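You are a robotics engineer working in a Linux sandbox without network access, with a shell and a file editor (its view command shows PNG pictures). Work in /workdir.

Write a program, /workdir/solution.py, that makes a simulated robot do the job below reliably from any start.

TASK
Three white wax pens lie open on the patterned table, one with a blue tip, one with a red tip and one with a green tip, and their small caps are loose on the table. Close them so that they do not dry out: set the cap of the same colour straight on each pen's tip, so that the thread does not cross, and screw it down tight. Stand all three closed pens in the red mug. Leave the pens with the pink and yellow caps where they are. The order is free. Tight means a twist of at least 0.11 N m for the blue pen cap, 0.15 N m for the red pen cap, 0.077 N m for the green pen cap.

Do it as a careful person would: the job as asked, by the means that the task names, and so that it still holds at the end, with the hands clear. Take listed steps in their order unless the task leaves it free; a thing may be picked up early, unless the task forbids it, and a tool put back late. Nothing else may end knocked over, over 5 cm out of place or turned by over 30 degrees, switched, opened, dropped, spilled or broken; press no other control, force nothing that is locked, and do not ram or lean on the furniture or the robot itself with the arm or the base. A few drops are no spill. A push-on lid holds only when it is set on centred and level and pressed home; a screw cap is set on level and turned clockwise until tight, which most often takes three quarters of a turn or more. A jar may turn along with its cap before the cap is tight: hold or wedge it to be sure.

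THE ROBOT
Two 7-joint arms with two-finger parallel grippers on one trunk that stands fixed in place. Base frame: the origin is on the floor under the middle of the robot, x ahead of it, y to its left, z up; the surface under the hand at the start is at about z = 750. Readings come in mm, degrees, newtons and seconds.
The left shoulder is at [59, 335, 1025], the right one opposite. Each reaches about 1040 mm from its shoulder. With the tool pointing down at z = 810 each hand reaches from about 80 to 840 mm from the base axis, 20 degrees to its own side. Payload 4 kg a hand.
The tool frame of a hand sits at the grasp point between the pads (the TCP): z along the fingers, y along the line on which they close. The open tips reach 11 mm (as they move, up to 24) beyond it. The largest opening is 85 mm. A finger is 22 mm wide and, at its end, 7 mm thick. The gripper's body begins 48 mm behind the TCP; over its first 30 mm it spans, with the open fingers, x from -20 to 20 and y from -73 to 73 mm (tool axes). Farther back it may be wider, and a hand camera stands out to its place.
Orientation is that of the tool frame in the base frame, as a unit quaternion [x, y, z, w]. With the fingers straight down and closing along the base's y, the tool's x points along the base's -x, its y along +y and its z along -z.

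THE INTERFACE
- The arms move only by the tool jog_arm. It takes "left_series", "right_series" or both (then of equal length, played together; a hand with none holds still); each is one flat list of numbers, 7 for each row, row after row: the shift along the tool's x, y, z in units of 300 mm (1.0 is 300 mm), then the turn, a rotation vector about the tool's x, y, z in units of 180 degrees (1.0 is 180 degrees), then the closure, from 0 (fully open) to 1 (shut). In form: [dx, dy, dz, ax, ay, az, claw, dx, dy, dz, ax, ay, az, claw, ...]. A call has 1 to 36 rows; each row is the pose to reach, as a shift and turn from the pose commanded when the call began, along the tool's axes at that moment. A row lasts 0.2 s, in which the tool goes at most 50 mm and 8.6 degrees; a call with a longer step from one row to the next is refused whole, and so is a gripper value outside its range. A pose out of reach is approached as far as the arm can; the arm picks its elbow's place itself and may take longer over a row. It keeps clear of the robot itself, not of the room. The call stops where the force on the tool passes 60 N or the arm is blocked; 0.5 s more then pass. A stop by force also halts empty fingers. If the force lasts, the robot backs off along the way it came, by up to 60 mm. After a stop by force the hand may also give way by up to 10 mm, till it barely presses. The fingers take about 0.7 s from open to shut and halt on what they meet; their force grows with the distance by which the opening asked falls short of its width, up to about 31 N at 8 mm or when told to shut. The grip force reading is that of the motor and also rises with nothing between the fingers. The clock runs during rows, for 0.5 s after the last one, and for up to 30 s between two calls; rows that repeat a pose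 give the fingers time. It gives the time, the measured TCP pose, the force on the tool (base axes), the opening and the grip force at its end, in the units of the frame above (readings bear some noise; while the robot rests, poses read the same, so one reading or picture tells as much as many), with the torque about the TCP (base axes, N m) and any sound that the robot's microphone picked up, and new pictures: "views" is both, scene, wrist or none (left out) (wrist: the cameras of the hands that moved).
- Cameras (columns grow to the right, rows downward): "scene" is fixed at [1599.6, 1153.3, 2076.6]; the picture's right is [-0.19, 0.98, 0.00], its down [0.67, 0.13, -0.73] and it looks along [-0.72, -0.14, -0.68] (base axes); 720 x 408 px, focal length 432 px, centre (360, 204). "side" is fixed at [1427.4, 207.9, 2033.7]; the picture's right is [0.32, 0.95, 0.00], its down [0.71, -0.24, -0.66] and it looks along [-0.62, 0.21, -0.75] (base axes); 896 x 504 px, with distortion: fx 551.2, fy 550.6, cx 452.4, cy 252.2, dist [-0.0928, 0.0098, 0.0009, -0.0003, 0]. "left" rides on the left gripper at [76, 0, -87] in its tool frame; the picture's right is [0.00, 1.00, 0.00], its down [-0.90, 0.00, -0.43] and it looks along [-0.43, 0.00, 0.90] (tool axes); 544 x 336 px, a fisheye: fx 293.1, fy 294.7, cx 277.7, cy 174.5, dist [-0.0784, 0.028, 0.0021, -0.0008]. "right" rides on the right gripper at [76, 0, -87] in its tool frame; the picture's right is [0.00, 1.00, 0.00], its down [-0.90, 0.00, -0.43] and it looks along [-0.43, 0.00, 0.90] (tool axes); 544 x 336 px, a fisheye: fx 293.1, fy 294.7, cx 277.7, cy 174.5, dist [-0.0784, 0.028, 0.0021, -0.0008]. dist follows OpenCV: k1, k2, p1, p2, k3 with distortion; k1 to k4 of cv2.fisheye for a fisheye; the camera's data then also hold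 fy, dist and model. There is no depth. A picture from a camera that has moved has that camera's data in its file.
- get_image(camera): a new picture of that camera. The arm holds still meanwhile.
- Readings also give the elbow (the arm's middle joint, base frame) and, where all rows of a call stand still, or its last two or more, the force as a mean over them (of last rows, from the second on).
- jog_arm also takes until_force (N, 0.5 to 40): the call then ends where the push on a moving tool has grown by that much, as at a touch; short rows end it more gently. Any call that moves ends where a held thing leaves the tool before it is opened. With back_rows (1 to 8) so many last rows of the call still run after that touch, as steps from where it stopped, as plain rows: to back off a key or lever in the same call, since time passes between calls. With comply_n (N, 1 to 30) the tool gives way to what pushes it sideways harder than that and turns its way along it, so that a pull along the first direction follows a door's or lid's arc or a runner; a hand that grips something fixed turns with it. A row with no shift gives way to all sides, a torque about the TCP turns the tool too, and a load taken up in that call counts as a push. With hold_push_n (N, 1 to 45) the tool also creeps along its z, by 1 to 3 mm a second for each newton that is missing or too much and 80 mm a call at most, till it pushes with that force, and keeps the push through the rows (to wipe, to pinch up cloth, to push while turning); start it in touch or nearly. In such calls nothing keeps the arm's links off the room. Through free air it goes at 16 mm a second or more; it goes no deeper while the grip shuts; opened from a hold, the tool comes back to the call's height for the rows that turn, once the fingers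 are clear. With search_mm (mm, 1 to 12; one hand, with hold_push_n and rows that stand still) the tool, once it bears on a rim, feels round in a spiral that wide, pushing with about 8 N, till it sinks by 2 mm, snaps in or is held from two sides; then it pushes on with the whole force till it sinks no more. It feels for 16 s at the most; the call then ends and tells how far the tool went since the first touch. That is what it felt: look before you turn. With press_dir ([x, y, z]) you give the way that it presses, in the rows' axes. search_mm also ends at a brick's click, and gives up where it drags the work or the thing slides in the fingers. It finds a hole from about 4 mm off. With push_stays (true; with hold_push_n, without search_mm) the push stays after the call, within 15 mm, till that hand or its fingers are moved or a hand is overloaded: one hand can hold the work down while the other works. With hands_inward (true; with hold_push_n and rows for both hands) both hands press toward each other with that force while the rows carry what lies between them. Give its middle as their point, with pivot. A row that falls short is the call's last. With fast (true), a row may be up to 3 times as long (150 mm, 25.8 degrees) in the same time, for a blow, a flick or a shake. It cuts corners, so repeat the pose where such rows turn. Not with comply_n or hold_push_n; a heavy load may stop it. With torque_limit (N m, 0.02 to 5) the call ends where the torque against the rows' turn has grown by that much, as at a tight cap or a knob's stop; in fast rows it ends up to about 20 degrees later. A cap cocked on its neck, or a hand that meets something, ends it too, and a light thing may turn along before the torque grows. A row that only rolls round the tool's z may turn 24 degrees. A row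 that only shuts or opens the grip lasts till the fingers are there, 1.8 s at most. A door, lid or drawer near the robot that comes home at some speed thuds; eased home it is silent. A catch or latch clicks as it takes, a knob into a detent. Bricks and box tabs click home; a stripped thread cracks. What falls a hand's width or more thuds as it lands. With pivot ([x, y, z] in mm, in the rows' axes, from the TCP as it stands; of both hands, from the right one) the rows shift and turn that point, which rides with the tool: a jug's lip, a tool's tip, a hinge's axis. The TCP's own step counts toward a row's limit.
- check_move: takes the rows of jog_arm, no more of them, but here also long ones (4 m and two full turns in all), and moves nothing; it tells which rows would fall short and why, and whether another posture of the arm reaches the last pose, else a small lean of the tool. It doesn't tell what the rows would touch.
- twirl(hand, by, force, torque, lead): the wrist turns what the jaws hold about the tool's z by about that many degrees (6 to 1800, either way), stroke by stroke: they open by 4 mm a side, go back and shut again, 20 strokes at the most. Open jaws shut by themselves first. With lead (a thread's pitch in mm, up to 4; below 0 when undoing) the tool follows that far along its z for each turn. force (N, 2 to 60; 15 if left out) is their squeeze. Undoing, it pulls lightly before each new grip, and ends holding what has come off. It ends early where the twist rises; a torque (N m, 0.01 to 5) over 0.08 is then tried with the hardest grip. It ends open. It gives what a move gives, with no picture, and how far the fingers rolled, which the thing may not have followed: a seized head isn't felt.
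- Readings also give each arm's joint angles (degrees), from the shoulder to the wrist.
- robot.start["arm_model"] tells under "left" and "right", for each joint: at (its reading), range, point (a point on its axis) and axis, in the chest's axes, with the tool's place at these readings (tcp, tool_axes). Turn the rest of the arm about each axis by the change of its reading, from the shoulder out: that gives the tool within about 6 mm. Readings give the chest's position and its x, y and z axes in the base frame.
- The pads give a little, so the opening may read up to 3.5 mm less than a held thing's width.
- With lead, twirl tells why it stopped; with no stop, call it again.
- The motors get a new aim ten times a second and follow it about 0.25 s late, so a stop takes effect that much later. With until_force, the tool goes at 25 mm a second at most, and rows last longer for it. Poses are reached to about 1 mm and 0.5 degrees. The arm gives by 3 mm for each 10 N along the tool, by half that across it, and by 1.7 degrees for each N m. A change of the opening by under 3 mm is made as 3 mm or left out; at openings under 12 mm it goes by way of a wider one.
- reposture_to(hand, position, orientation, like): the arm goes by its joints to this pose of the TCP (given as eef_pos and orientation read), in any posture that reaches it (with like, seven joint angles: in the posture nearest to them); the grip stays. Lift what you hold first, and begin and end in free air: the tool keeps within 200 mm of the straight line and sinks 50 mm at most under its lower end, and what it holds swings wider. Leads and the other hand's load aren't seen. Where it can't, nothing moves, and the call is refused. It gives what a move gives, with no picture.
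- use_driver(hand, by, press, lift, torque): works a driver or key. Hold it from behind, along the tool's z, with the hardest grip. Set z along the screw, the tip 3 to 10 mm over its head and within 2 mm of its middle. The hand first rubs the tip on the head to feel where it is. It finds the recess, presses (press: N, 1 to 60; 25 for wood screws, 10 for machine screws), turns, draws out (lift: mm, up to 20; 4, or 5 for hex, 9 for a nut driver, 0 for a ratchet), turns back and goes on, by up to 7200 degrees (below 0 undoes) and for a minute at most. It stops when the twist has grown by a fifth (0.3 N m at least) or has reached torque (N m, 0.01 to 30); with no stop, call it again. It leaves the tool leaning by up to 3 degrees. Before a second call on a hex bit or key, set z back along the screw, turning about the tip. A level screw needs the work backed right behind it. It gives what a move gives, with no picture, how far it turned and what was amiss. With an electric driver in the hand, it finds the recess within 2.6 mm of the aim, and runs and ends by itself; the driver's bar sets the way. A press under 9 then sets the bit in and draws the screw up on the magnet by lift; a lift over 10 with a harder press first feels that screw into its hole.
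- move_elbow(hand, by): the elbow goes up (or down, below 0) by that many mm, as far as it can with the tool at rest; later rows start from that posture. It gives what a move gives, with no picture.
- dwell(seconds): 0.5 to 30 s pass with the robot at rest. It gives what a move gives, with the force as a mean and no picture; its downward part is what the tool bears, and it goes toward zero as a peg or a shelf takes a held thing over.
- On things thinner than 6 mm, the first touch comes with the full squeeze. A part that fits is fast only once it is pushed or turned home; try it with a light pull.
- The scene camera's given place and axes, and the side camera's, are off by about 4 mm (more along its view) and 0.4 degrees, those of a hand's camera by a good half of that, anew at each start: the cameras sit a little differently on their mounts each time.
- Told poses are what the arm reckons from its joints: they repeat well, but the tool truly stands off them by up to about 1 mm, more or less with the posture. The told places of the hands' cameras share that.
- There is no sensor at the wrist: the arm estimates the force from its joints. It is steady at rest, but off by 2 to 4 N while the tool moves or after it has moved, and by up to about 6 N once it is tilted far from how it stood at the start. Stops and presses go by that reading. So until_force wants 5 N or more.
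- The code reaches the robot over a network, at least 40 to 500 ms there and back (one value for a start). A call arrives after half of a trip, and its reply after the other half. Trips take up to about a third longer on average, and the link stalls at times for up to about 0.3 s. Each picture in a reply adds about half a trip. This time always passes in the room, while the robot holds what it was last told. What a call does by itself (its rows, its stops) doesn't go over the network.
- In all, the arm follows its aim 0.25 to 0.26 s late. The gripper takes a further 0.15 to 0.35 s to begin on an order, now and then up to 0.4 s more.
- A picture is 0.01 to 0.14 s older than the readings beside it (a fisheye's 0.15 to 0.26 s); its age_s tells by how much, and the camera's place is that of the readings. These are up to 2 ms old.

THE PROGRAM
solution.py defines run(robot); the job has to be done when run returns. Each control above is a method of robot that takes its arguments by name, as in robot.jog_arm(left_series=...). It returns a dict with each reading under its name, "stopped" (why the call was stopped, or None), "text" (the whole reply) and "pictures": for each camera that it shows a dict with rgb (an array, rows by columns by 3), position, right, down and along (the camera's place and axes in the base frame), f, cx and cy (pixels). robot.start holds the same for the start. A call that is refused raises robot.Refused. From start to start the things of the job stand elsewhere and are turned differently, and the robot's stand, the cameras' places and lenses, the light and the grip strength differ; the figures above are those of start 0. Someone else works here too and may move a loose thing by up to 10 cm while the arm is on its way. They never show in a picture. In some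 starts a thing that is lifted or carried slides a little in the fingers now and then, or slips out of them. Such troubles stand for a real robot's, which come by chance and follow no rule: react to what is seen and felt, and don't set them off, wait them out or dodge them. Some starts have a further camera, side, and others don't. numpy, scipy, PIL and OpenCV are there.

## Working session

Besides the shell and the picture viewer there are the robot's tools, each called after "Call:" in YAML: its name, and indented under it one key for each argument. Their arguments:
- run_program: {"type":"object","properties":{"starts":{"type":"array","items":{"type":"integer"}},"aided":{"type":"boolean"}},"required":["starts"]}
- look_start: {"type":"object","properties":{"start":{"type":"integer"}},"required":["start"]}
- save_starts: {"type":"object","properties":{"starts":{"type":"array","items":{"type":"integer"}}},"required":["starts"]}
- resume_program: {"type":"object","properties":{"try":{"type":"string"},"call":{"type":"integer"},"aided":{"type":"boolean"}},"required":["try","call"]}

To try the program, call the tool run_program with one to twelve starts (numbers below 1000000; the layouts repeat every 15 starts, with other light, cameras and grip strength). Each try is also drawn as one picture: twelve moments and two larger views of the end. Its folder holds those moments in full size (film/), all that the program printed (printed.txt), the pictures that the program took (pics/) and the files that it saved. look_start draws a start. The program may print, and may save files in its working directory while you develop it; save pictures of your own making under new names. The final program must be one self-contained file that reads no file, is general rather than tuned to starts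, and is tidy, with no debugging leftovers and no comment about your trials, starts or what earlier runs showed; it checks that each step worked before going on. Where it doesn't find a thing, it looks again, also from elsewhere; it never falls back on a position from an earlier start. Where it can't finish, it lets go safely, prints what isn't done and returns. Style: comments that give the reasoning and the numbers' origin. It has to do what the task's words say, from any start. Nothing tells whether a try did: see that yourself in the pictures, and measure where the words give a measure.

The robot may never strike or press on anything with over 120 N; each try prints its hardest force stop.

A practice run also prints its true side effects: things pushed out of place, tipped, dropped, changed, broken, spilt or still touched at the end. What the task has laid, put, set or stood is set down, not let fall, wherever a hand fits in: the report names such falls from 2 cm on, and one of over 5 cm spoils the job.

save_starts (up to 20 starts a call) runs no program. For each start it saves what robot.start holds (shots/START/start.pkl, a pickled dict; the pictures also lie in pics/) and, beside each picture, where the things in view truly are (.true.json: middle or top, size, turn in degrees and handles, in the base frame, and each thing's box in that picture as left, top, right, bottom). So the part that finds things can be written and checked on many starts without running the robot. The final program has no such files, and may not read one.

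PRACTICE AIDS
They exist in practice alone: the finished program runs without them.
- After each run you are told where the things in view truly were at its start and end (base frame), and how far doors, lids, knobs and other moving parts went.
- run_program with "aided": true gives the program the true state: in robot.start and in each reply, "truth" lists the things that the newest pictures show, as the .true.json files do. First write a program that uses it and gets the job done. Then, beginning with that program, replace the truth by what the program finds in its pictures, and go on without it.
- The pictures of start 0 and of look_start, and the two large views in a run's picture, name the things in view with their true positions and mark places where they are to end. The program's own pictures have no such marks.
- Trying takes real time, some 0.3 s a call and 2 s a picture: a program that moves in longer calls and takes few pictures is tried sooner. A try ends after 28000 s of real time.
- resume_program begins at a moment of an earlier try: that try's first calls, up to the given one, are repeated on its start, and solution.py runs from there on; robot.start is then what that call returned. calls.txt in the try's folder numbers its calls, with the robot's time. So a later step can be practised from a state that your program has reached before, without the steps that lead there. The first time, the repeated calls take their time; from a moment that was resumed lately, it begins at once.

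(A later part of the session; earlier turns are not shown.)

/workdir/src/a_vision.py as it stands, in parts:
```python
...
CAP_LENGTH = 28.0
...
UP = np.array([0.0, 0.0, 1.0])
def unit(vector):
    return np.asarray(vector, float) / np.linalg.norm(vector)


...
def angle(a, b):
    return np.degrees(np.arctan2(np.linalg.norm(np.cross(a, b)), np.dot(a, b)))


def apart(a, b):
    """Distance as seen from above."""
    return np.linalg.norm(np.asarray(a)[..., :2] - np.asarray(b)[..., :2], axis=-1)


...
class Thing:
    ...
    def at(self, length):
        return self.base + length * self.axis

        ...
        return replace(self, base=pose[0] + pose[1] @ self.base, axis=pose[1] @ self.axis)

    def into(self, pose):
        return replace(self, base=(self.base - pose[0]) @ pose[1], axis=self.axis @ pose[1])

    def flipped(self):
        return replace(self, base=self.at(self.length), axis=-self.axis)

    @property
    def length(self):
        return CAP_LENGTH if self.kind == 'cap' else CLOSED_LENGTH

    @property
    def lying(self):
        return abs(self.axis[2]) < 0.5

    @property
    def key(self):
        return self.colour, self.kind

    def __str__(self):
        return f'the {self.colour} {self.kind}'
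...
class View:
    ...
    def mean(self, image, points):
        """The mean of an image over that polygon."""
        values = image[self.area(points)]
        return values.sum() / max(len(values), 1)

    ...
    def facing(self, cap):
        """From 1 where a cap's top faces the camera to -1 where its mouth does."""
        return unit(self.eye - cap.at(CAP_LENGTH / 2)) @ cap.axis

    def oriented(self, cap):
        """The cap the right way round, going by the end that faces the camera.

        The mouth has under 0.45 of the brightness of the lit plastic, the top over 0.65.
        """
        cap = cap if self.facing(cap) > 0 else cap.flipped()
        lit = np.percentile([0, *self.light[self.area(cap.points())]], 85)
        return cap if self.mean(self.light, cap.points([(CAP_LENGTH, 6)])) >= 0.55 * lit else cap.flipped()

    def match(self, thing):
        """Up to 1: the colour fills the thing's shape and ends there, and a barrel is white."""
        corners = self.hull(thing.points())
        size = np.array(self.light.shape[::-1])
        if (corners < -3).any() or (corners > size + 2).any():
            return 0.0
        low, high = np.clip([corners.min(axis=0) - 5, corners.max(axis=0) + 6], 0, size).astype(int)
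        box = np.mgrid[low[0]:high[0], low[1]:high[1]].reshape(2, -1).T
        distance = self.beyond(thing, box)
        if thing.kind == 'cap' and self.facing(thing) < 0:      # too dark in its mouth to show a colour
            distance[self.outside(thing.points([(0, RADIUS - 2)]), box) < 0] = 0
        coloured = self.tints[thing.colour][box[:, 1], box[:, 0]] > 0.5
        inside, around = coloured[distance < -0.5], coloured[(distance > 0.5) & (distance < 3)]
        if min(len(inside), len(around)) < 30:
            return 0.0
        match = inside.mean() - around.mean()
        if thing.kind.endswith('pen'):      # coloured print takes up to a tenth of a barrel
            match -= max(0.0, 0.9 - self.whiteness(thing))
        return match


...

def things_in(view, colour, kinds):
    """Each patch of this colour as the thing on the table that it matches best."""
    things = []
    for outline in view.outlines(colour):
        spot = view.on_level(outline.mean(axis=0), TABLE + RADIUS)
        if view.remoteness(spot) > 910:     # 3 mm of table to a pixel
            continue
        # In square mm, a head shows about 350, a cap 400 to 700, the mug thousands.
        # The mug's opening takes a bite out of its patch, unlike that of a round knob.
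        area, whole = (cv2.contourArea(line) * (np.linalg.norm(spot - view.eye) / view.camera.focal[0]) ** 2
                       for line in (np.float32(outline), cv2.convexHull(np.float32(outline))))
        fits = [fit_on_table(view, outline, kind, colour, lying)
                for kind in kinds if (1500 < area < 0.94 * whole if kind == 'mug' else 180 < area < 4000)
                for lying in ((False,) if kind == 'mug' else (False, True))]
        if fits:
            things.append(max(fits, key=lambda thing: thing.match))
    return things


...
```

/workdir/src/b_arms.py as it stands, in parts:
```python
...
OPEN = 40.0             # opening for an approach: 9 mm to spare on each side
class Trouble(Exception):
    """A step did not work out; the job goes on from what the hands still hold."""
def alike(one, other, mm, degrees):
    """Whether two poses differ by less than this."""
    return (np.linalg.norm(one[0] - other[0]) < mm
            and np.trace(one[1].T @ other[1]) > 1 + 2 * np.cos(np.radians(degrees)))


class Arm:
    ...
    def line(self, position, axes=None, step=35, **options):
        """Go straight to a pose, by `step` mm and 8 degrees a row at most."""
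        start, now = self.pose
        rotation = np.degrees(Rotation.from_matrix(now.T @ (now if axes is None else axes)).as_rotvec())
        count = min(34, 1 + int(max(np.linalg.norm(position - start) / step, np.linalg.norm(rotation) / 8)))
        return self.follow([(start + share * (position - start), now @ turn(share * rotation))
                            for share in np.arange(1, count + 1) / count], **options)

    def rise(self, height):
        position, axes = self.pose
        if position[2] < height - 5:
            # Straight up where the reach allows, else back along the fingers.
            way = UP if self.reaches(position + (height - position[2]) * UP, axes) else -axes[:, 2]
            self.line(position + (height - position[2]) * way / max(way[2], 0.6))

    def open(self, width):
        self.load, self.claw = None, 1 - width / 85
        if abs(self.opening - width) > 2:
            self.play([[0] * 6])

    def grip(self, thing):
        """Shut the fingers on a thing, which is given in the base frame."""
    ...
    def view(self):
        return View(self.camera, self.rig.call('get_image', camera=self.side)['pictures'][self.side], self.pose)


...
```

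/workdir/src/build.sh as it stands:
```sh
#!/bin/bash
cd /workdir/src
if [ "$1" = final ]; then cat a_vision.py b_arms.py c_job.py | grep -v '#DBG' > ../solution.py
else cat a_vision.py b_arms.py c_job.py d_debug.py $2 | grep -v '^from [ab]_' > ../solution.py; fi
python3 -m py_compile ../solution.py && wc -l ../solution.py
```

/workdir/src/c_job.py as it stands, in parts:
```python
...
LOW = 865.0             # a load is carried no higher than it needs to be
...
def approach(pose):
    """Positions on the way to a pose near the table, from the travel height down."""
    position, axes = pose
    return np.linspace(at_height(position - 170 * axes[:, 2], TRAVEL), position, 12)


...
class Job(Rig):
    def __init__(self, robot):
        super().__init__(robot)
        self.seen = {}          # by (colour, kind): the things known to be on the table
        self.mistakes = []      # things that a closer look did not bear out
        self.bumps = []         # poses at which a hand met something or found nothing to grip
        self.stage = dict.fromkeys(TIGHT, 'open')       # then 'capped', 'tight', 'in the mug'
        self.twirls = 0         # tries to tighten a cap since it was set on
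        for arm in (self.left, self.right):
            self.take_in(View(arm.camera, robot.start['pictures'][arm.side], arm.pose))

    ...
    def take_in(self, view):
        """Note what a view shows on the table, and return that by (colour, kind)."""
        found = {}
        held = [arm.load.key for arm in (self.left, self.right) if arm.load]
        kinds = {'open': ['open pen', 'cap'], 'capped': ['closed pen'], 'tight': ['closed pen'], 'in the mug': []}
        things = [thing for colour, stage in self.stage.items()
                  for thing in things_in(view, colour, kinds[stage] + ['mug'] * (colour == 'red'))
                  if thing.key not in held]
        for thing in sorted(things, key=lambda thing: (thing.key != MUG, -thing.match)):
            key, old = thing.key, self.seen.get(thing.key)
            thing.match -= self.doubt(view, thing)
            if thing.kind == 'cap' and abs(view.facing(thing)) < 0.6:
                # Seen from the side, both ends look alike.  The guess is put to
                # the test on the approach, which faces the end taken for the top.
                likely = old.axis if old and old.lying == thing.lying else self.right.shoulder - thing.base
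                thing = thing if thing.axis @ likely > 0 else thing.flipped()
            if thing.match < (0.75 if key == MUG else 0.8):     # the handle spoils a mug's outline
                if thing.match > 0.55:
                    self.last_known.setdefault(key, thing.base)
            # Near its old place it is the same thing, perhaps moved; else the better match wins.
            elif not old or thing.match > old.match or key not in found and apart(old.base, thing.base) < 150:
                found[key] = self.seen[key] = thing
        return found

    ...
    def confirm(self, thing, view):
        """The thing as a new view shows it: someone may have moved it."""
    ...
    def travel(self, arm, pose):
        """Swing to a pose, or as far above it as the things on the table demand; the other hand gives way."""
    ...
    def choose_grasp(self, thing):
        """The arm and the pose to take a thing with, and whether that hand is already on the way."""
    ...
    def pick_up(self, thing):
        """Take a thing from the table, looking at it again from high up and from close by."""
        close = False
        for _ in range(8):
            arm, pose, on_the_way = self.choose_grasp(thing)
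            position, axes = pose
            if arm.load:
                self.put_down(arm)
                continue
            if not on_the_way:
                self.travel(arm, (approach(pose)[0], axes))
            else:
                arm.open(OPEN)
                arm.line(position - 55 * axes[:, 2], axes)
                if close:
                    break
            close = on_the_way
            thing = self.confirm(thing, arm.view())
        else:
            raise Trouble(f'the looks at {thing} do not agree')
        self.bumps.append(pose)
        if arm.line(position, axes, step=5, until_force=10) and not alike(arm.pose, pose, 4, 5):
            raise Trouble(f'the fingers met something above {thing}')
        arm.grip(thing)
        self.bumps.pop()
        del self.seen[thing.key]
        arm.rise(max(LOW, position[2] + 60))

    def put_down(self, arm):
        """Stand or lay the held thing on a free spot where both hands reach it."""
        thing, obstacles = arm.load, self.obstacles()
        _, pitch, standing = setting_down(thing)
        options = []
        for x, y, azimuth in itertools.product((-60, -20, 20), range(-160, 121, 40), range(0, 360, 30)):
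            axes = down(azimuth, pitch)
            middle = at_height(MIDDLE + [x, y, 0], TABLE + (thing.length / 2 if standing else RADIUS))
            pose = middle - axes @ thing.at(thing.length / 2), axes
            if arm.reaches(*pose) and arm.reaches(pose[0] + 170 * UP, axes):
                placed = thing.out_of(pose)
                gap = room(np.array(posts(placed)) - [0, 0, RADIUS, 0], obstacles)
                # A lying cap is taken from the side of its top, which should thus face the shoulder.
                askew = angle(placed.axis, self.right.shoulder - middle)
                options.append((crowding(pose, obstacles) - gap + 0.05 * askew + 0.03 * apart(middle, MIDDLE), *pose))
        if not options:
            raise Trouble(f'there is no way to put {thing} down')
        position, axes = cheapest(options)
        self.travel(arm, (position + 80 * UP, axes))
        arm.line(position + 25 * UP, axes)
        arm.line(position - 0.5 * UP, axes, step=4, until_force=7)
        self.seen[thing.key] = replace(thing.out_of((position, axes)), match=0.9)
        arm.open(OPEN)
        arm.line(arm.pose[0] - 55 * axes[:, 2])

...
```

View /workdir/v/a.png

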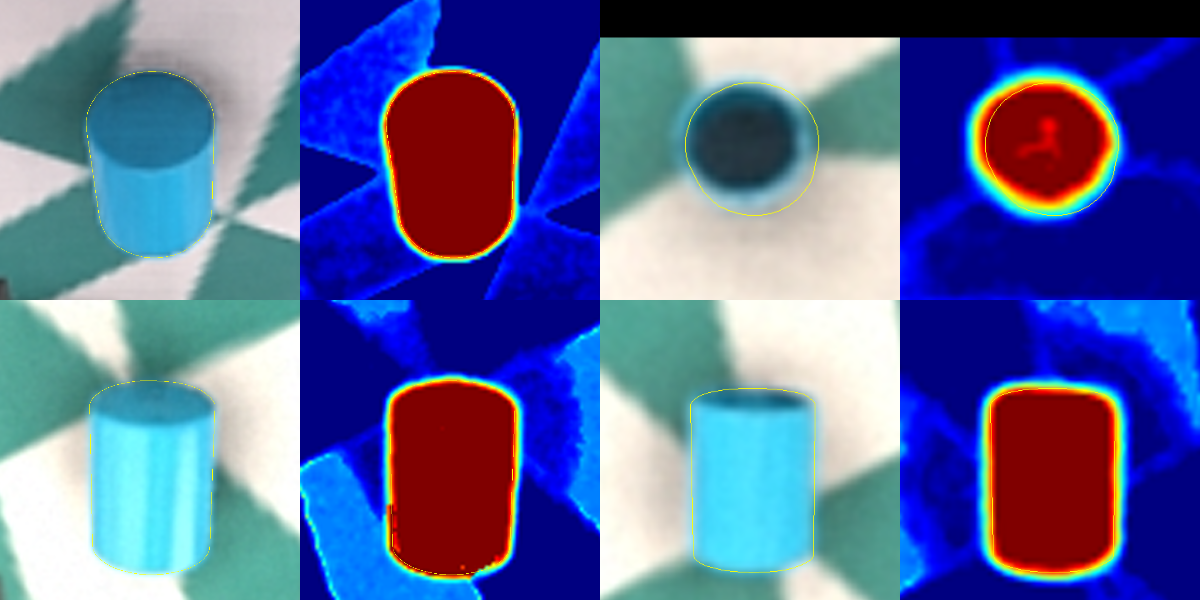

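```bash
cd /workdir/src; cat > /workdir/dev/ed.py <<'E'
class F:
    def __init__(s,n): s.n='/workdir/src/'+n; s.s=open(s.n).read()
    def sub(s,a,b):
        assert s.s.count(a)==1,(s.s.count(a),a)
        s.s=s.s.replace(a,b); return s
    def span(s,a,b,new):
        i=s.s.index(a); j=s.s.index(b,i); s.s=s.s[:i]+new+s.s[j:]; return s
    def save(s): open(s.n,'w').write(s.s)
E
cd /workdir/dev; python3 - <<'E'
from ed import F
f=F('a_vision.py')
f.span("        coloured = self.tints[thing.colour][box","        if thing.kind.endswith('pen'):      # coloured print",'''        tint = self.tints[thing.colour][box[:, 1], box[:, 0]]
        inside, around = tint[distance < -0.5], tint[(distance > 0.5) & (distance < 3)]
        if min(len(inside), len(around)) < 30:
            return 0.0
        # A strong tint spreads further in the blur, so it is taken to end where it has halved.
        match = np.mean(inside > 0.5) - np.mean(around > 0.5 * max(1.0, np.median(inside)))
''')
f.sub("the top over 0.65.","the top over 0.55.").sub(">= 0.55 * lit",">= 0.5 * lit")
f.sub('''def things_in(view, colour, kinds):
    """Each patch of this colour as the thing on the table that it matches best."""
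    things = []
''','''def things_in(view, colour, kinds, known=()):
    """Each patch of this colour as the thing on the table that it matches best."""
    def likelihood(thing):
        # Seen at a slant, a cap has much the same outline standing and lying; then what is known holds.
        as_known = any(old.key == thing.key and old.lying == thing.lying
                       and apart(old.middle, thing.middle) < 15 for old in known)
        return thing.match + 0.1 * (as_known and angle(view.eye - thing.middle, UP) > 30)

    things = []
''')
f.sub("things.append(max(fits, key=lambda thing: thing.match))","things.append(max(fits, key=likelihood))")
f.sub('''    @property
    def lying(self):''','''    @property
    def middle(self):
        return self.at(self.length / 2)

    @property
    def lying(self):''')
f.sub("unit(self.eye - cap.at(CAP_LENGTH / 2))","unit(self.eye - cap.middle)")
f.save()
f=F('c_job.py')
f.sub("kinds[stage] + ['mug'] * (colour == 'red'))","kinds[stage] + ['mug'] * (colour == 'red'), self.seen.values())")
f.span("        close = False\n        for _ in range(8):","    def put_down",'''        close, pose = False, None
        try:
            for _ in range(8):
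                arm, pose, on_the_way = self.choose_grasp(thing)
                position, axes = pose
                if arm.load:
                    self.put_down(arm)
                    continue
                if not on_the_way:
                    self.travel(arm, (approach(pose)[0], axes))
                else:
                    arm.open(OPEN)
                    arm.line(position - 55 * axes[:, 2], axes)
                    if close:
                        break
                close = on_the_way
                thing = self.confirm(thing, arm.view())
            else:
                raise Trouble(f'the looks at {thing} do not agree')
            if arm.line(position, axes, step=5, until_force=10) and not alike(arm.pose, pose, 4, 5):
                raise Trouble(f'the fingers met something above {thing}')
            arm.grip(thing)
        except Trouble:
            self.bumps += [pose] if pose else []
            raise
        del self.seen[thing.key]
        arm.rise(max(LOW, position[2] + 60))

''')
f.sub("# poses at which a hand met something or found nothing to grip","# poses that have not worked")
f.sub("pose = middle - axes @ thing.at(thing.length / 2), axes","pose = middle - axes @ thing.middle, axes")
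f.sub("itertools.product((-60, -20, 20), range(-160, 121, 40)","itertools.product((-30, 0, 30), range(-160, 121, 40)")
f.save()
E
cat v1.py v1s.py; ../src/build.sh
```

```text
import sys; sys.path.insert(0,'../src')
from a_vision import *
import pickle,json,time
np.set_printoptions(precision=1,suppress=True,linewidth=200)
def pose(d,h): return np.array(d[h+'_eef_pos'],float),Rotation.from_quat(d[h+'_orientation']).as_matrix()
def centre(t): return t.at({'cap':14,'open pen':55.5,'closed pen':55.5,'mug':95}[t.kind])
def truth(s):
    T={}
    for c in('scene','side','left','right'):
        try:
            for t in json.load(open(f'/workdir/shots/{s}/pics/000_{c}.true.json'))['things']: T[t['name']+('' if 'centre' in t else '_top')]=t
        except FileNotFoundError: pass
    return T
if __name__=='__main__':
  out=[]
  for s in range(int(sys.argv[1]),int(sys.argv[2])):
    d=pickle.load(open(f'../shots/{s}/start.pkl','rb')); T={**truth(s%15),**truth(s%15+15),**truth(s)}
    for h in('left','right'):
        t0=time.time(); cam=Camera(d['pictures'][h],pose(d,h)); t1=time.time(); v=View(cam,d['pictures'][h],pose(d,h))
        for col in TIGHT:
            for t in things_in(v,col,['cap','open pen']+['mug']*(col=='red')):
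                n={'cap':col+' pen cap','open pen':col+' wax pen','mug':'mug_top'}[t.kind]
                c=T[n].get('centre',T[n].get('top')); e=centre(t)-c
                az=(np.degrees(np.arctan2(t.axis[1],t.axis[0]))-T[n].get('yaw',0)+90+180)%360-180 if t.lying else 0
                out.append((s,h,col,t.kind,t.lying,t.match,e,az,centre(t),angle(v.eye-centre(t),UP)))
        t2=time.time()
  print('time',t1-t0,t2-t1)
  pickle.dump(out,open(f'v1_{sys.argv[1]}.pkl','wb'))
import pickle,numpy as np
np.set_printoptions(precision=2,suppress=True,linewidth=200)
O=pickle.load(open('v1_0.pkl','rb'))+pickle.load(open('v1_30.pkl','rb'))
for col in('green','blue','red'):
  for k in('cap','open pen','mug'):
    o=[x for x in O if x[2]==col and x[3]==k]
    g=[x for x in o if np.hypot(*x[6][:2])<20 and x[5]>0]; b=[x for x in o if np.hypot(*x[6][:2])>=20]
    if g:
        e=np.array([[*x[6][:2],x[7]] for x in g]); print(col,k,'n',len(g),'lying',sum(x[4] for x in g),'match',np.percentile([x[5] for x in g],[0,10,50,100]),'err',e.mean(0),e.std(0),abs(e).max(0))
    for x in sorted(b,key=lambda x:-x[5])[:4]: print('      false',x[0],x[1],col,k,x[4],round(x[5],2),x[8].round(),round(x[9]))
1360 ../solution.py
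```

```bash
cd /workdir/dev; sed -i 's/\[:4\]: print/[:2]: print/' v1s.py; (OMP_NUM_THREADS=1 python3 v1.py 0 30 & OMP_NUM_THREADS=1 python3 v1.py 30 60; wait); python3 v1s.py
```

```text
time 0.38593268394470215 2.8670780658721924
time 0.4652073383331299 2.6960134506225586
green cap n 110 lying 11 match [0.94 0.97 0.99 1.  ] err [ 0.2   0.18 -9.94] [ 1.03  1.66 29.95] [  3.07   5.62 109.75]
      false 21 right green cap True 0.73 [ 661. -296.  761.] 40
      false 22 right green cap True 0.56 [ 700. -351.  761.] 45
green open pen n 103 lying 103 match [0.91 0.95 0.97 1.  ] err [ 0.16  0.08 -0.4 ] [1.03 2.11 2.83] [2.66 7.61 7.2 ]
      false 27 left green open pen True 0.6 [329.  53. 761.] 29
      false 48 right green open pen True 0.59 [ 698. -362.  761.] 45
blue cap n 114 lying 17 match [0.73 0.96 1.   1.  ] err [ 0.23 -0.16 -4.58] [ 1.34  1.6  19.07] [ 3.65  4.87 71.04]
blue open pen n 8 lying 8 match [0.94 0.96 0.97 0.99] err [ 1.03 -1.25  2.44] [1.02 1.07 1.2 ] [2.23 3.52 4.55]
      false 22 right blue open pen True 0.94 [722.  16. 761.] 47
      false 39 right blue open pen True 0.9 [708.   9. 761.] 44
red cap n 106 lying 12 match [0.61 0.97 1.   1.  ] err [-0.19  0.26 10.06] [ 1.17  1.8  29.5 ] [  3.75   7.65 105.11]
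      false 12 right red cap True 0.85 [ 350. -282.  761.] 17
      false 37 right red cap False 0.84 [ 508. -442.  764.] 24
red open pen n 70 lying 70 match [0.95 0.98 0.99 1.  ] err [-0.11 -0.76 -0.53] [1.2  2.08 1.34] [4.32 7.95 5.46]
      false 2 right red open pen True 0.86 [439.  88. 761.] 53
      false 34 right red open pen True 0.86 [411. 109. 761.] 54
red mug n 37 lying 0 match [0.76 0.86 0.91 0.97] err [ 0.56 -0.2   0.  ] [1.1  1.25 0.  ] [3.09 2.83 0.  ]
```

```bash
cd /workdir/dev; python3 - <<'E'
from ed import F
f=F('a_vision.py')
f.span("        # Seen at a slant, a cap has","    things = []\n    for outline",'''        # Seen at a slant, a cap has much the same outline standing and lying.
        # Then it is taken to stand, unless it is known to lie there.
        lies = any(old.key == thing.key and old.lying and apart(old.middle, thing.middle) < 15 for old in known)
        unsure = thing.kind == 'cap' and angle(view.eye - thing.middle, UP) > 30
        return thing.match - 0.12 * (unsure and thing.lying != lies)

''')
f.save()
E
(OMP_NUM_THREADS=1 python3 v1.py 0 30 & OMP_NUM_THREADS=1 python3 v1.py 30 60; wait) >/dev/null; python3 v1s.py | grep ' cap n'; ../src/build.sh
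```

```text
green cap n 110 lying 0 match [0.94 0.97 0.99 1.  ] err [0.22 0.47 0.  ] [1.06 1.44 0.  ] [3.07 5.62 0.  ]
blue cap n 114 lying 0 match [0.73 0.95 1.   1.  ] err [-0.02  0.04  0.  ] [1.33 1.57 0.  ] [4.44 4.87 0.  ]
red cap n 105 lying 0 match [0.96 0.97 1.   1.  ] err [-0.12 -0.01  0.  ] [1.08 1.41 0.  ] [3.38 4.33 0.  ]
1361 ../solution.py
```

Call:
run_program:
  starts: [2,4,11,1,14,9]
  aided: true

```text
start 2: the program ran to its end; ended at 456 s after 221 calls; force stops 0; side effects: none; picture: runs/018_start2/film.png
truly, at the start (base frame, mm): blue wax pen middle [749.0, 13.0, 761.0], turned 110.0 degrees; mug top [556.0, -224.0, 757.0], turned -16.0 degrees; drying block middle [-115.0, 2008.0, 823.0], turned -16.0 degrees; red wax pen middle [435.0, 180.0, 761.0], turned -90.0 degrees; green wax pen middle [435.0, -20.0, 761.0], turned -90.0 degrees; mug middle [573.0, -229.0, 797.0], turned -16.0 degrees; sponge middle [620.0, -370.0, 766.0]; blue pen cap middle [615.0, -140.0, 764.0], turned -90.0 degrees; dial middle [620.0, -500.0, 798.0], turned to 0.0 degrees (shut 0.0, open 355.0); kitchen timer middle [620.0, -500.0, 767.0], turned -90.0 degrees; red pen cap middle [410.0, 80.0, 764.0], turned -90.0 degrees; green pen cap middle [410.0, -120.0, 764.0], turned -90.0 degrees; plain candle middle [729.0, 108.0, 761.0], turned 101.0 degrees; stained paper towel middle [728.0, 37.0, 750.0], its own corners [[846.0, 25.0, 750.0], [688.0, 148.0, 750.0], [611.0, 49.0, 750.0], [769.0, -74.0, 750.0]], 100% lying open; pink wax pen middle [660.0, 450.0, 761.0], turned 84.0 degrees; pink pen cap middle [705.0, 446.0, 761.0], turned 84.0 degrees
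truly, at the end (base frame, mm): blue wax pen middle [538.0, -233.0, 812.0], turned 17.0 degrees; mug top [556.0, -224.0, 757.0], turned -16.0 degrees; drying block middle [-115.0, 2008.0, 823.0], turned -16.0 degrees; red wax pen middle [558.0, -202.0, 812.0], turned -70.0 degrees; green wax pen middle [575.0, -234.0, 812.0], turned 10.0 degrees; blue pen cap middle [538.0, -233.0, 857.0], turned 175.0 degrees; green pen cap middle [575.0, -234.0, 858.0], turned 89.0 degrees; red pen cap middle [558.0, -202.0, 858.0], turned 7.0 degrees; mug middle [573.0, -229.0, 797.0], turned -16.0 degrees; sponge middle [620.0, -370.0, 766.0]; dial middle [620.0, -500.0, 798.0], turned to 0.0 degrees (shut 0.0, open 355.0); kitchen timer middle [620.0, -500.0, 767.0], turned -90.0 degrees; pink wax pen middle [660.0, 450.0, 761.0], turned 84.0 degrees; pink pen cap middle [705.0, 446.0, 761.0], turned 84.0 degrees; short candle middle [650.0, 562.0, 761.0], turned 101.0 degrees; yellow wax pen middle [695.0, 508.0, 761.0], turned 97.0 degrees
truly, parts that move: dial turns from 0 (shut) to 355 (open) degrees: 0 at the start, 0 to 0 on the way, 0 at the end

start 4: the program ran to its end; ended at 447 s after 224 calls; force stops 0; side effects: none; picture: runs/018_start4/film.png
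truly, at the start (base frame, mm): blue wax pen middle [749.0, 13.0, 761.0], turned 110.0 degrees; mug top [496.0, -186.0, 757.0], turned 12.0 degrees; drying block middle [63.0, 2007.0, 823.0], turned -13.0 degrees; red wax pen middle [435.0, 180.0, 761.0], turned -90.0 degrees; green wax pen middle [435.0, -20.0, 761.0], turned -90.0 degrees; mug middle [513.0, -182.0, 797.0], turned 12.0 degrees; green pen cap middle [410.0, -120.0, 764.0], turned -90.0 degrees; blue pen cap middle [615.0, -140.0, 764.0], turned -90.0 degrees; sponge middle [620.0, -370.0, 766.0]; red pen cap middle [410.0, 80.0, 764.0], turned -90.0 degrees; plain candle middle [729.0, 108.0, 761.0], turned 101.0 degrees; dial middle [620.0, -500.0, 798.0], turned to 0.0 degrees (shut 0.0, open 355.0); stained paper towel middle [728.0, 37.0, 750.0], its own corners [[846.0, 25.0, 750.0], [688.0, 148.0, 750.0], [611.0, 49.0, 750.0], [769.0, -74.0, 750.0]], 100% lying open; kitchen timer middle [620.0, -500.0, 767.0], turned -90.0 degrees; gold palette middle [831.0, 195.0, 756.0], turned -90.0 degrees; paper tissue middle [802.0, 306.0, 750.0], its own corners [[859.0, 352.0, 750.0], [739.0, 345.0, 750.0], [745.0, 260.0, 750.0], [864.0, 267.0, 750.0]], 100% lying open
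truly, at the end (base frame, mm): blue wax pen middle [512.0, -189.0, 812.0], turned 12.0 degrees; drying block middle [63.0, 2007.0, 823.0], turned -13.0 degrees; red wax pen middle [493.0, -163.0, 812.0], turned 100.0 degrees; green wax pen middle [475.0, -188.0, 812.0], turned 11.0 degrees; green pen cap middle [475.0, -188.0, 858.0], turned 103.0 degrees; blue pen cap middle [512.0, -189.0, 857.0], turned -159.0 degrees; red pen cap middle [493.0, -163.0, 857.0], turned 176.0 degrees; mug middle [513.0, -181.0, 797.0], turned 13.0 degrees; sponge middle [620.0, -370.0, 766.0]; dial middle [620.0, -500.0, 798.0], turned to 0.0 degrees (shut 0.0, open 355.0); kitchen timer middle [620.0, -500.0, 767.0], turned -90.0 degrees; pink wax pen middle [660.0, 450.0, 761.0], turned 84.0 degrees; pink pen cap middle [705.0, 446.0, 761.0], turned 84.0 degrees; short candle middle [650.0, 562.0, 761.0], turned 101.0 degrees; yellow wax pen middle [695.0, 508.0, 761.0], turned 97.0 degrees
truly, parts that move: dial turns from 0 (shut) to 355 (open) degrees: 0 at the start, 0 to 0 on the way, 0 at the end

start 11: the program ran to its end; ended at 512 s after 244 calls; force stops 0; side effects: none; picture: runs/018_start11/film.png
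truly, at the start (base frame, mm): blue wax pen middle [699.0, 63.0, 761.0], turned 110.0 degrees; mug top [336.0, -289.0, 757.0], turned -35.0 degrees; drying block middle [-141.0, 2073.0, 823.0], turned -87.0 degrees; red wax pen middle [385.0, 230.0, 761.0], turned -90.0 degrees; green wax pen middle [385.0, 30.0, 761.0], turned -90.0 degrees; blue pen cap middle [565.0, -90.0, 764.0], turned -90.0 degrees; red pen cap middle [360.0, 130.0, 764.0], turned -90.0 degrees; sponge middle [570.0, -320.0, 766.0]; plain candle middle [679.0, 158.0, 761.0], turned 101.0 degrees; green pen cap middle [360.0, -70.0, 764.0], turned -90.0 degrees; mug middle [351.0, -299.0, 797.0], turned -35.0 degrees; stained paper towel middle [678.0, 87.0, 750.0], its own corners [[796.0, 75.0, 750.0], [638.0, 198.0, 750.0], [561.0, 99.0, 750.0], [719.0, -24.0, 750.0]], 100% lying open; dial middle [570.0, -450.0, 798.0], turned to 0.0 degrees (shut 0.0, open 355.0); pink wax pen middle [610.0, 500.0, 761.0], turned 84.0 degrees; gold palette middle [781.0, 245.0, 756.0], turned -90.0 degrees; paper tissue middle [752.0, 356.0, 750.0], its own corners [[809.0, 402.0, 750.0], [689.0, 395.0, 750.0], [695.0, 310.0, 750.0], [814.0, 317.0, 750.0]], 100% lying open
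truly, at the end (base frame, mm): blue wax pen middle [316.0, -293.0, 812.0], turned 9.0 degrees; mug top [336.0, -289.0, 757.0], turned -35.0 degrees; drying block middle [-141.0, 2073.0, 823.0], turned -87.0 degrees; red wax pen middle [338.0, -267.0, 812.0], turned -80.0 degrees; green wax pen middle [353.0, -296.0, 812.0], turned 10.0 degrees; green pen cap middle [353.0, -296.0, 858.0], turned 90.0 degrees; red pen cap middle [338.0, -267.0, 858.0], turned 0.0 degrees; blue pen cap middle [316.0, -293.0, 857.0], turned 84.0 degrees; mug middle [351.0, -299.0, 797.0], turned -35.0 degrees; dial middle [570.0, -450.0, 798.0], turned to 0.0 degrees (shut 0.0, open 355.0); sponge middle [570.0, -320.0, 766.0]; kitchen timer middle [570.0, -450.0, 767.0], turned -90.0 degrees; pink wax pen middle [610.0, 500.0, 761.0], turned 84.0 degrees; pink pen cap middle [655.0, 496.0, 761.0], turned 84.0 degrees; plain candle middle [679.0, 158.0, 761.0], turned 101.0 degrees; yellow wax pen middle [645.0, 558.0, 761.0], turned 97.0 degrees
truly, parts that move: dial turns from 0 (shut) to 355 (open) degrees: 0 at the start, 0 to 0 on the way, 0 at the end
[215] Trouble: the right arm was stopped: stopped in row 6 (left hand): the arm was blocked (upper arm on something outside); the commanded pose is now the measured one

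start 1: the program ran to its end; ended at 479 s after 222 calls; force stops 0; side effects: none; picture: runs/018_start1/film.png
truly, at the start (base frame, mm): blue wax pen middle [749.0, 113.0, 761.0], turned 110.0 degrees; mug top [386.0, -154.0, 757.0], turned 125.0 degrees; drying block middle [-174.0, 2096.0, 823.0], turned -70.0 degrees; red wax pen middle [435.0, 280.0, 761.0], turned -90.0 degrees; green wax pen middle [435.0, 80.0, 761.0], turned -90.0 degrees; mug middle [376.0, -139.0, 797.0], turned 125.0 degrees; green pen cap middle [410.0, -20.0, 764.0], turned -90.0 degrees; red pen cap middle [410.0, 180.0, 764.0], turned -90.0 degrees; blue pen cap middle [615.0, -40.0, 764.0], turned -90.0 degrees; sponge middle [620.0, -270.0, 766.0]; plain candle middle [729.0, 208.0, 761.0], turned 101.0 degrees; stained paper towel middle [728.0, 137.0, 750.0], its own corners [[846.0, 125.0, 750.0], [688.0, 248.0, 750.0], [611.0, 149.0, 750.0], [769.0, 26.0, 750.0]], 100% lying open; dial middle [620.0, -400.0, 798.0], turned to 0.0 degrees (shut 0.0, open 355.0); kitchen timer middle [620.0, -400.0, 767.0], turned -90.0 degrees
truly, at the end (base frame, mm): blue wax pen middle [404.0, -161.0, 812.0], turned 11.0 degrees; mug top [386.0, -154.0, 757.0], turned 125.0 degrees; drying block middle [-174.0, 2096.0, 823.0], turned -70.0 degrees; red wax pen middle [381.0, -132.0, 812.0], turned -70.0 degrees; green wax pen middle [365.0, -161.0, 812.0], turned 10.0 degrees; blue pen cap middle [404.0, -161.0, 857.0], turned 60.0 degrees; green pen cap middle [365.0, -161.0, 857.0], turned 129.0 degrees; red pen cap middle [381.0, -132.0, 858.0], turned 6.0 degrees; mug middle [376.0, -139.0, 797.0], turned 125.0 degrees; dial middle [620.0, -400.0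, 798.0], turned to 0.0 degrees (shut 0.0, open 355.0); sponge middle [620.0, -270.0, 766.0]; kitchen timer middle [620.0, -400.0, 767.0], turned -90.0 degrees; pink wax pen middle [660.0, 550.0, 761.0], turned 84.0 degrees; plain candle middle [729.0, 208.0, 761.0], turned 101.0 degrees
truly, parts that move: dial turns from 0 (shut) to 355 (open) degrees: 0 at the start, 0 to 0 on the way, 0 at the end

start 14: the program ran to its end; ended at 398 s after 216 calls; force stops 0; side effects: pen green/cap is still touched; picture: runs/018_start14/film.png
truly, at the start (base frame, mm): blue wax pen middle [699.0, 63.0, 761.0], turned 110.0 degrees; mug top [670.0, -169.0, 757.0], turned -25.0 degrees; drying block middle [-191.0, 2048.0, 823.0], turned 33.0 degrees; red wax pen middle [385.0, 230.0, 761.0], turned -90.0 degrees; green wax pen middle [385.0, 30.0, 761.0], turned -90.0 degrees; blue pen cap middle [565.0, -90.0, 764.0], turned -90.0 degrees; mug middle [686.0, -177.0, 797.0], turned -25.0 degrees; sponge middle [570.0, -320.0, 766.0]; green pen cap middle [360.0, -70.0, 764.0], turned -90.0 degrees; red pen cap middle [360.0, 130.0, 764.0], turned -90.0 degrees; plain candle middle [679.0, 158.0, 761.0], turned 101.0 degrees; stained paper towel middle [678.0, 87.0, 750.0], its own corners [[796.0, 75.0, 750.0], [638.0, 198.0, 750.0], [561.0, 99.0, 750.0], [719.0, -24.0, 750.0]], 100% lying open; dial middle [570.0, -450.0, 798.0], turned to 0.0 degrees (shut 0.0, open 355.0); kitchen timer middle [570.0, -450.0, 767.0], turned -90.0 degrees; gold palette middle [781.0, 245.0, 756.0], turned -90.0 degrees; crumpled tissue middle [773.0, 10.0, 757.0]
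truly, at the end (base frame, mm): blue wax pen middle [654.0, -180.0, 812.0], turned 20.0 degrees; mug top [670.0, -169.0, 757.0], turned -25.0 degrees; drying block middle [-191.0, 2048.0, 823.0], turned 33.0 degrees; red wax pen middle [385.0, 230.0, 761.0], turned -90.0 degrees; green wax pen middle [482.0, 61.0, 761.0], turned -60.0 degrees; green pen cap middle [390.0, -330.0, 991.0], turned 48.0 degrees; dial middle [570.0, -450.0, 798.0], turned to 0.0 degrees (shut 0.0, open 355.0); sponge middle [570.0, -320.0, 766.0]; red pen cap middle [360.0, 130.0, 764.0], turned -90.0 degrees; kitchen timer middle [570.0, -450.0, 767.0], turned -90.0 degrees; blue pen cap middle [654.0, -180.0, 857.0], turned 70.0 degrees; pink wax pen middle [610.0, 500.0, 761.0], turned 84.0 degrees; mug middle [686.0, -177.0, 797.0], turned -25.0 degrees; pink pen cap middle [655.0, 496.0, 761.0], turned 84.0 degrees; plain candle middle [679.0, 158.0, 761.0], turned 101.0 degrees; yellow wax pen middle [645.0, 558.0, 761.0], turned 97.0 degrees
truly, parts that move: dial turns from 0 (shut) to 355 (open) degrees: 0 at the start, 0 to 0 on the way, 0 at the end
[100] Trouble: the green cap slipped out of the right hand
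[120] Trouble: the green cap slipped out of the right hand
[155] Trouble: reposture_to was refused: it found no way there; nothing moved
[159] Trouble: reposture_to was refused: it found no way there; nothing moved
[162] Trouble: reposture_to was refused: it found no way there; nothing moved
[165] Trouble: reposture_to was refused: it found no way there; nothing moved
[168] Trouble: reposture_to was refused: it found no way there; nothing moved
[170] Trouble: reposture_to was refused: it found no way there; nothing moved
[172] Trouble: reposture_to was refused: it found no way there; nothing moved
[174] Trouble: reposture_to was refused: it found no way there; nothing moved
[176] Trouble: reposture_to was refused: it found no way there; nothing moved
[178] Trouble: reposture_to was refused: it found no way there; nothing moved
[180] Trouble: reposture_to was refused: it found no way there; nothing moved
[182] Trouble: reposture_to was refused: it found no way there; nothing moved
[184] Trouble: reposture_to was refused: it found no way there; nothing moved
[186] Trouble: reposture_to was refused: it found no way there; nothing moved
[188] Trouble: reposture_to was refused: it found no way there; nothing moved
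[190] Trouble: reposture_to was refused: it found no way there; nothing moved
[192] Trouble: reposture_to was refused: it found no way there; nothing moved
[194] Trouble: reposture_to was refused: it found no way there; nothing moved
[196] Trouble: reposture_to was refused: it found no way there; nothing moved
[198] Trouble: reposture_to was refused: it found no way there; nothing moved
[200] Trouble: reposture_to was refused: it found no way there; nothing moved
[202] Trouble: reposture_to was refused: it found no way there; nothing moved
[204] Trouble: reposture_to was refused: it found no way there; nothing moved
[214] Trouble: reposture_to was refused: it found no way there; nothing moved
[216] Not done: the green pen is not closed tight and not seen in the mug
[216] Not done: the red pen is not closed tight and not seen in the mug

start 9: the program ran to its end; ended at 478 s after 247 calls; force stops 0; side effects: pen red/cap is still touched; picture: runs/018_start9/film.png
truly, at the start (base frame, mm): blue wax pen middle [749.0, 63.0, 761.0], turned 110.0 degrees; mug top [396.0, -346.0, 757.0], turned 72.0 degrees; drying block middle [-63.0, 2047.0, 823.0], turned 38.0 degrees; red wax pen middle [435.0, 230.0, 761.0], turned -90.0 degrees; green wax pen middle [435.0, 30.0, 761.0], turned -90.0 degrees; red pen cap middle [410.0, 130.0, 764.0], turned -90.0 degrees; mug middle [401.0, -329.0, 797.0], turned 72.0 degrees; plain candle middle [729.0, 158.0, 761.0], turned 101.0 degrees; stained paper towel middle [728.0, 87.0, 750.0], its own corners [[846.0, 75.0, 750.0], [688.0, 198.0, 750.0], [611.0, 99.0, 750.0], [769.0, -24.0, 750.0]], 100% lying open; sponge middle [620.0, -320.0, 766.0]; green pen cap middle [410.0, -70.0, 764.0],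 turned -90.0 degrees; blue pen cap middle [615.0, -90.0, 764.0], turned -90.0 degrees; dial middle [620.0, -450.0, 798.0], turned to 0.0 degrees (shut 0.0, open 355.0); kitchen timer middle [620.0, -450.0, 767.0], turned -90.0 degrees; napkin scrap middle [825.0, 102.0, 750.0], its own corners [[811.0, 105.0, 750.0], [832.0, 89.0, 750.0], [839.0, 98.0, 750.0], [818.0, 115.0, 750.0]], 100% lying open; gold palette middle [831.0, 245.0, 756.0], turned -90.0 degrees
truly, at the end (base frame, mm): blue wax pen middle [375.0, -349.0, 812.0], turned 11.0 degrees; mug top [396.0, -346.0, 757.0], turned 72.0 degrees; drying block middle [-63.0, 2047.0, 823.0], turned 38.0 degrees; red wax pen middle [481.0, 61.0, 761.0], turned -60.0 degrees; green wax pen middle [413.0, -352.0, 812.0], turned 10.0 degrees; red pen cap middle [438.0, -158.0, 998.0], turned 120.0 degrees; green pen cap middle [413.0, -352.0, 858.0], turned 87.0 degrees; blue pen cap middle [375.0, -349.0, 858.0], turned 65.0 degrees; mug middle [401.0, -329.0, 797.0], turned 72.0 degrees; sponge middle [620.0, -320.0, 766.0]; pink wax pen middle [660.0, 500.0, 761.0], turned 84.0 degrees; dial middle [620.0, -450.0, 798.0], turned to 0.0 degrees (shut 0.0, open 355.0); kitchen timer middle [620.0, -450.0, 767.0], turned -90.0 degrees; pink pen cap middle [705.0, 496.0, 761.0], turned 84.0 degrees; plain candle middle [729.0, 158.0, 761.0], turned 101.0 degrees; yellow wax pen middle [695.0, 558.0, 761.0], turned 97.0 degrees
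truly, parts that move: dial turns from 0 (shut) to 355 (open) degrees: 0 at the start, 0 to 0 on the way, 0 at the end
[173] Trouble: the red cap slipped out of the right hand
[208] Trouble: reposture_to was refused: it found no way there; nothing moved
[212] Trouble: reposture_to was refused: it found no way there; nothing moved
[215] Trouble: reposture_to was refused: it found no way there; nothing moved
[218] Trouble: reposture_to was refused: it found no way there; nothing moved
[221] Trouble: reposture_to was refused: it found no way there; nothing moved
[223] Trouble: reposture_to was refused: it found no way there; nothing moved
[225] Trouble: reposture_to was refused: it found no way there; nothing moved
[227] Trouble: reposture_to was refused: it found no way there; nothing moved
[229] Trouble: reposture_to was refused: it found no way there; nothing moved
[231] Trouble: reposture_to was refused: it found no way there; nothing moved
[233] Trouble: reposture_to was refused: it found no way there; nothing moved
[235] Trouble: reposture_to was refused: it found no way there; nothing moved
[245] Trouble: reposture_to was refused: it found no way there; nothing moved
[247] Trouble: reposture_to was refused: it found no way there; nothing moved
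[247] Not done: the red pen is not closed tight and not seen in the mug
```

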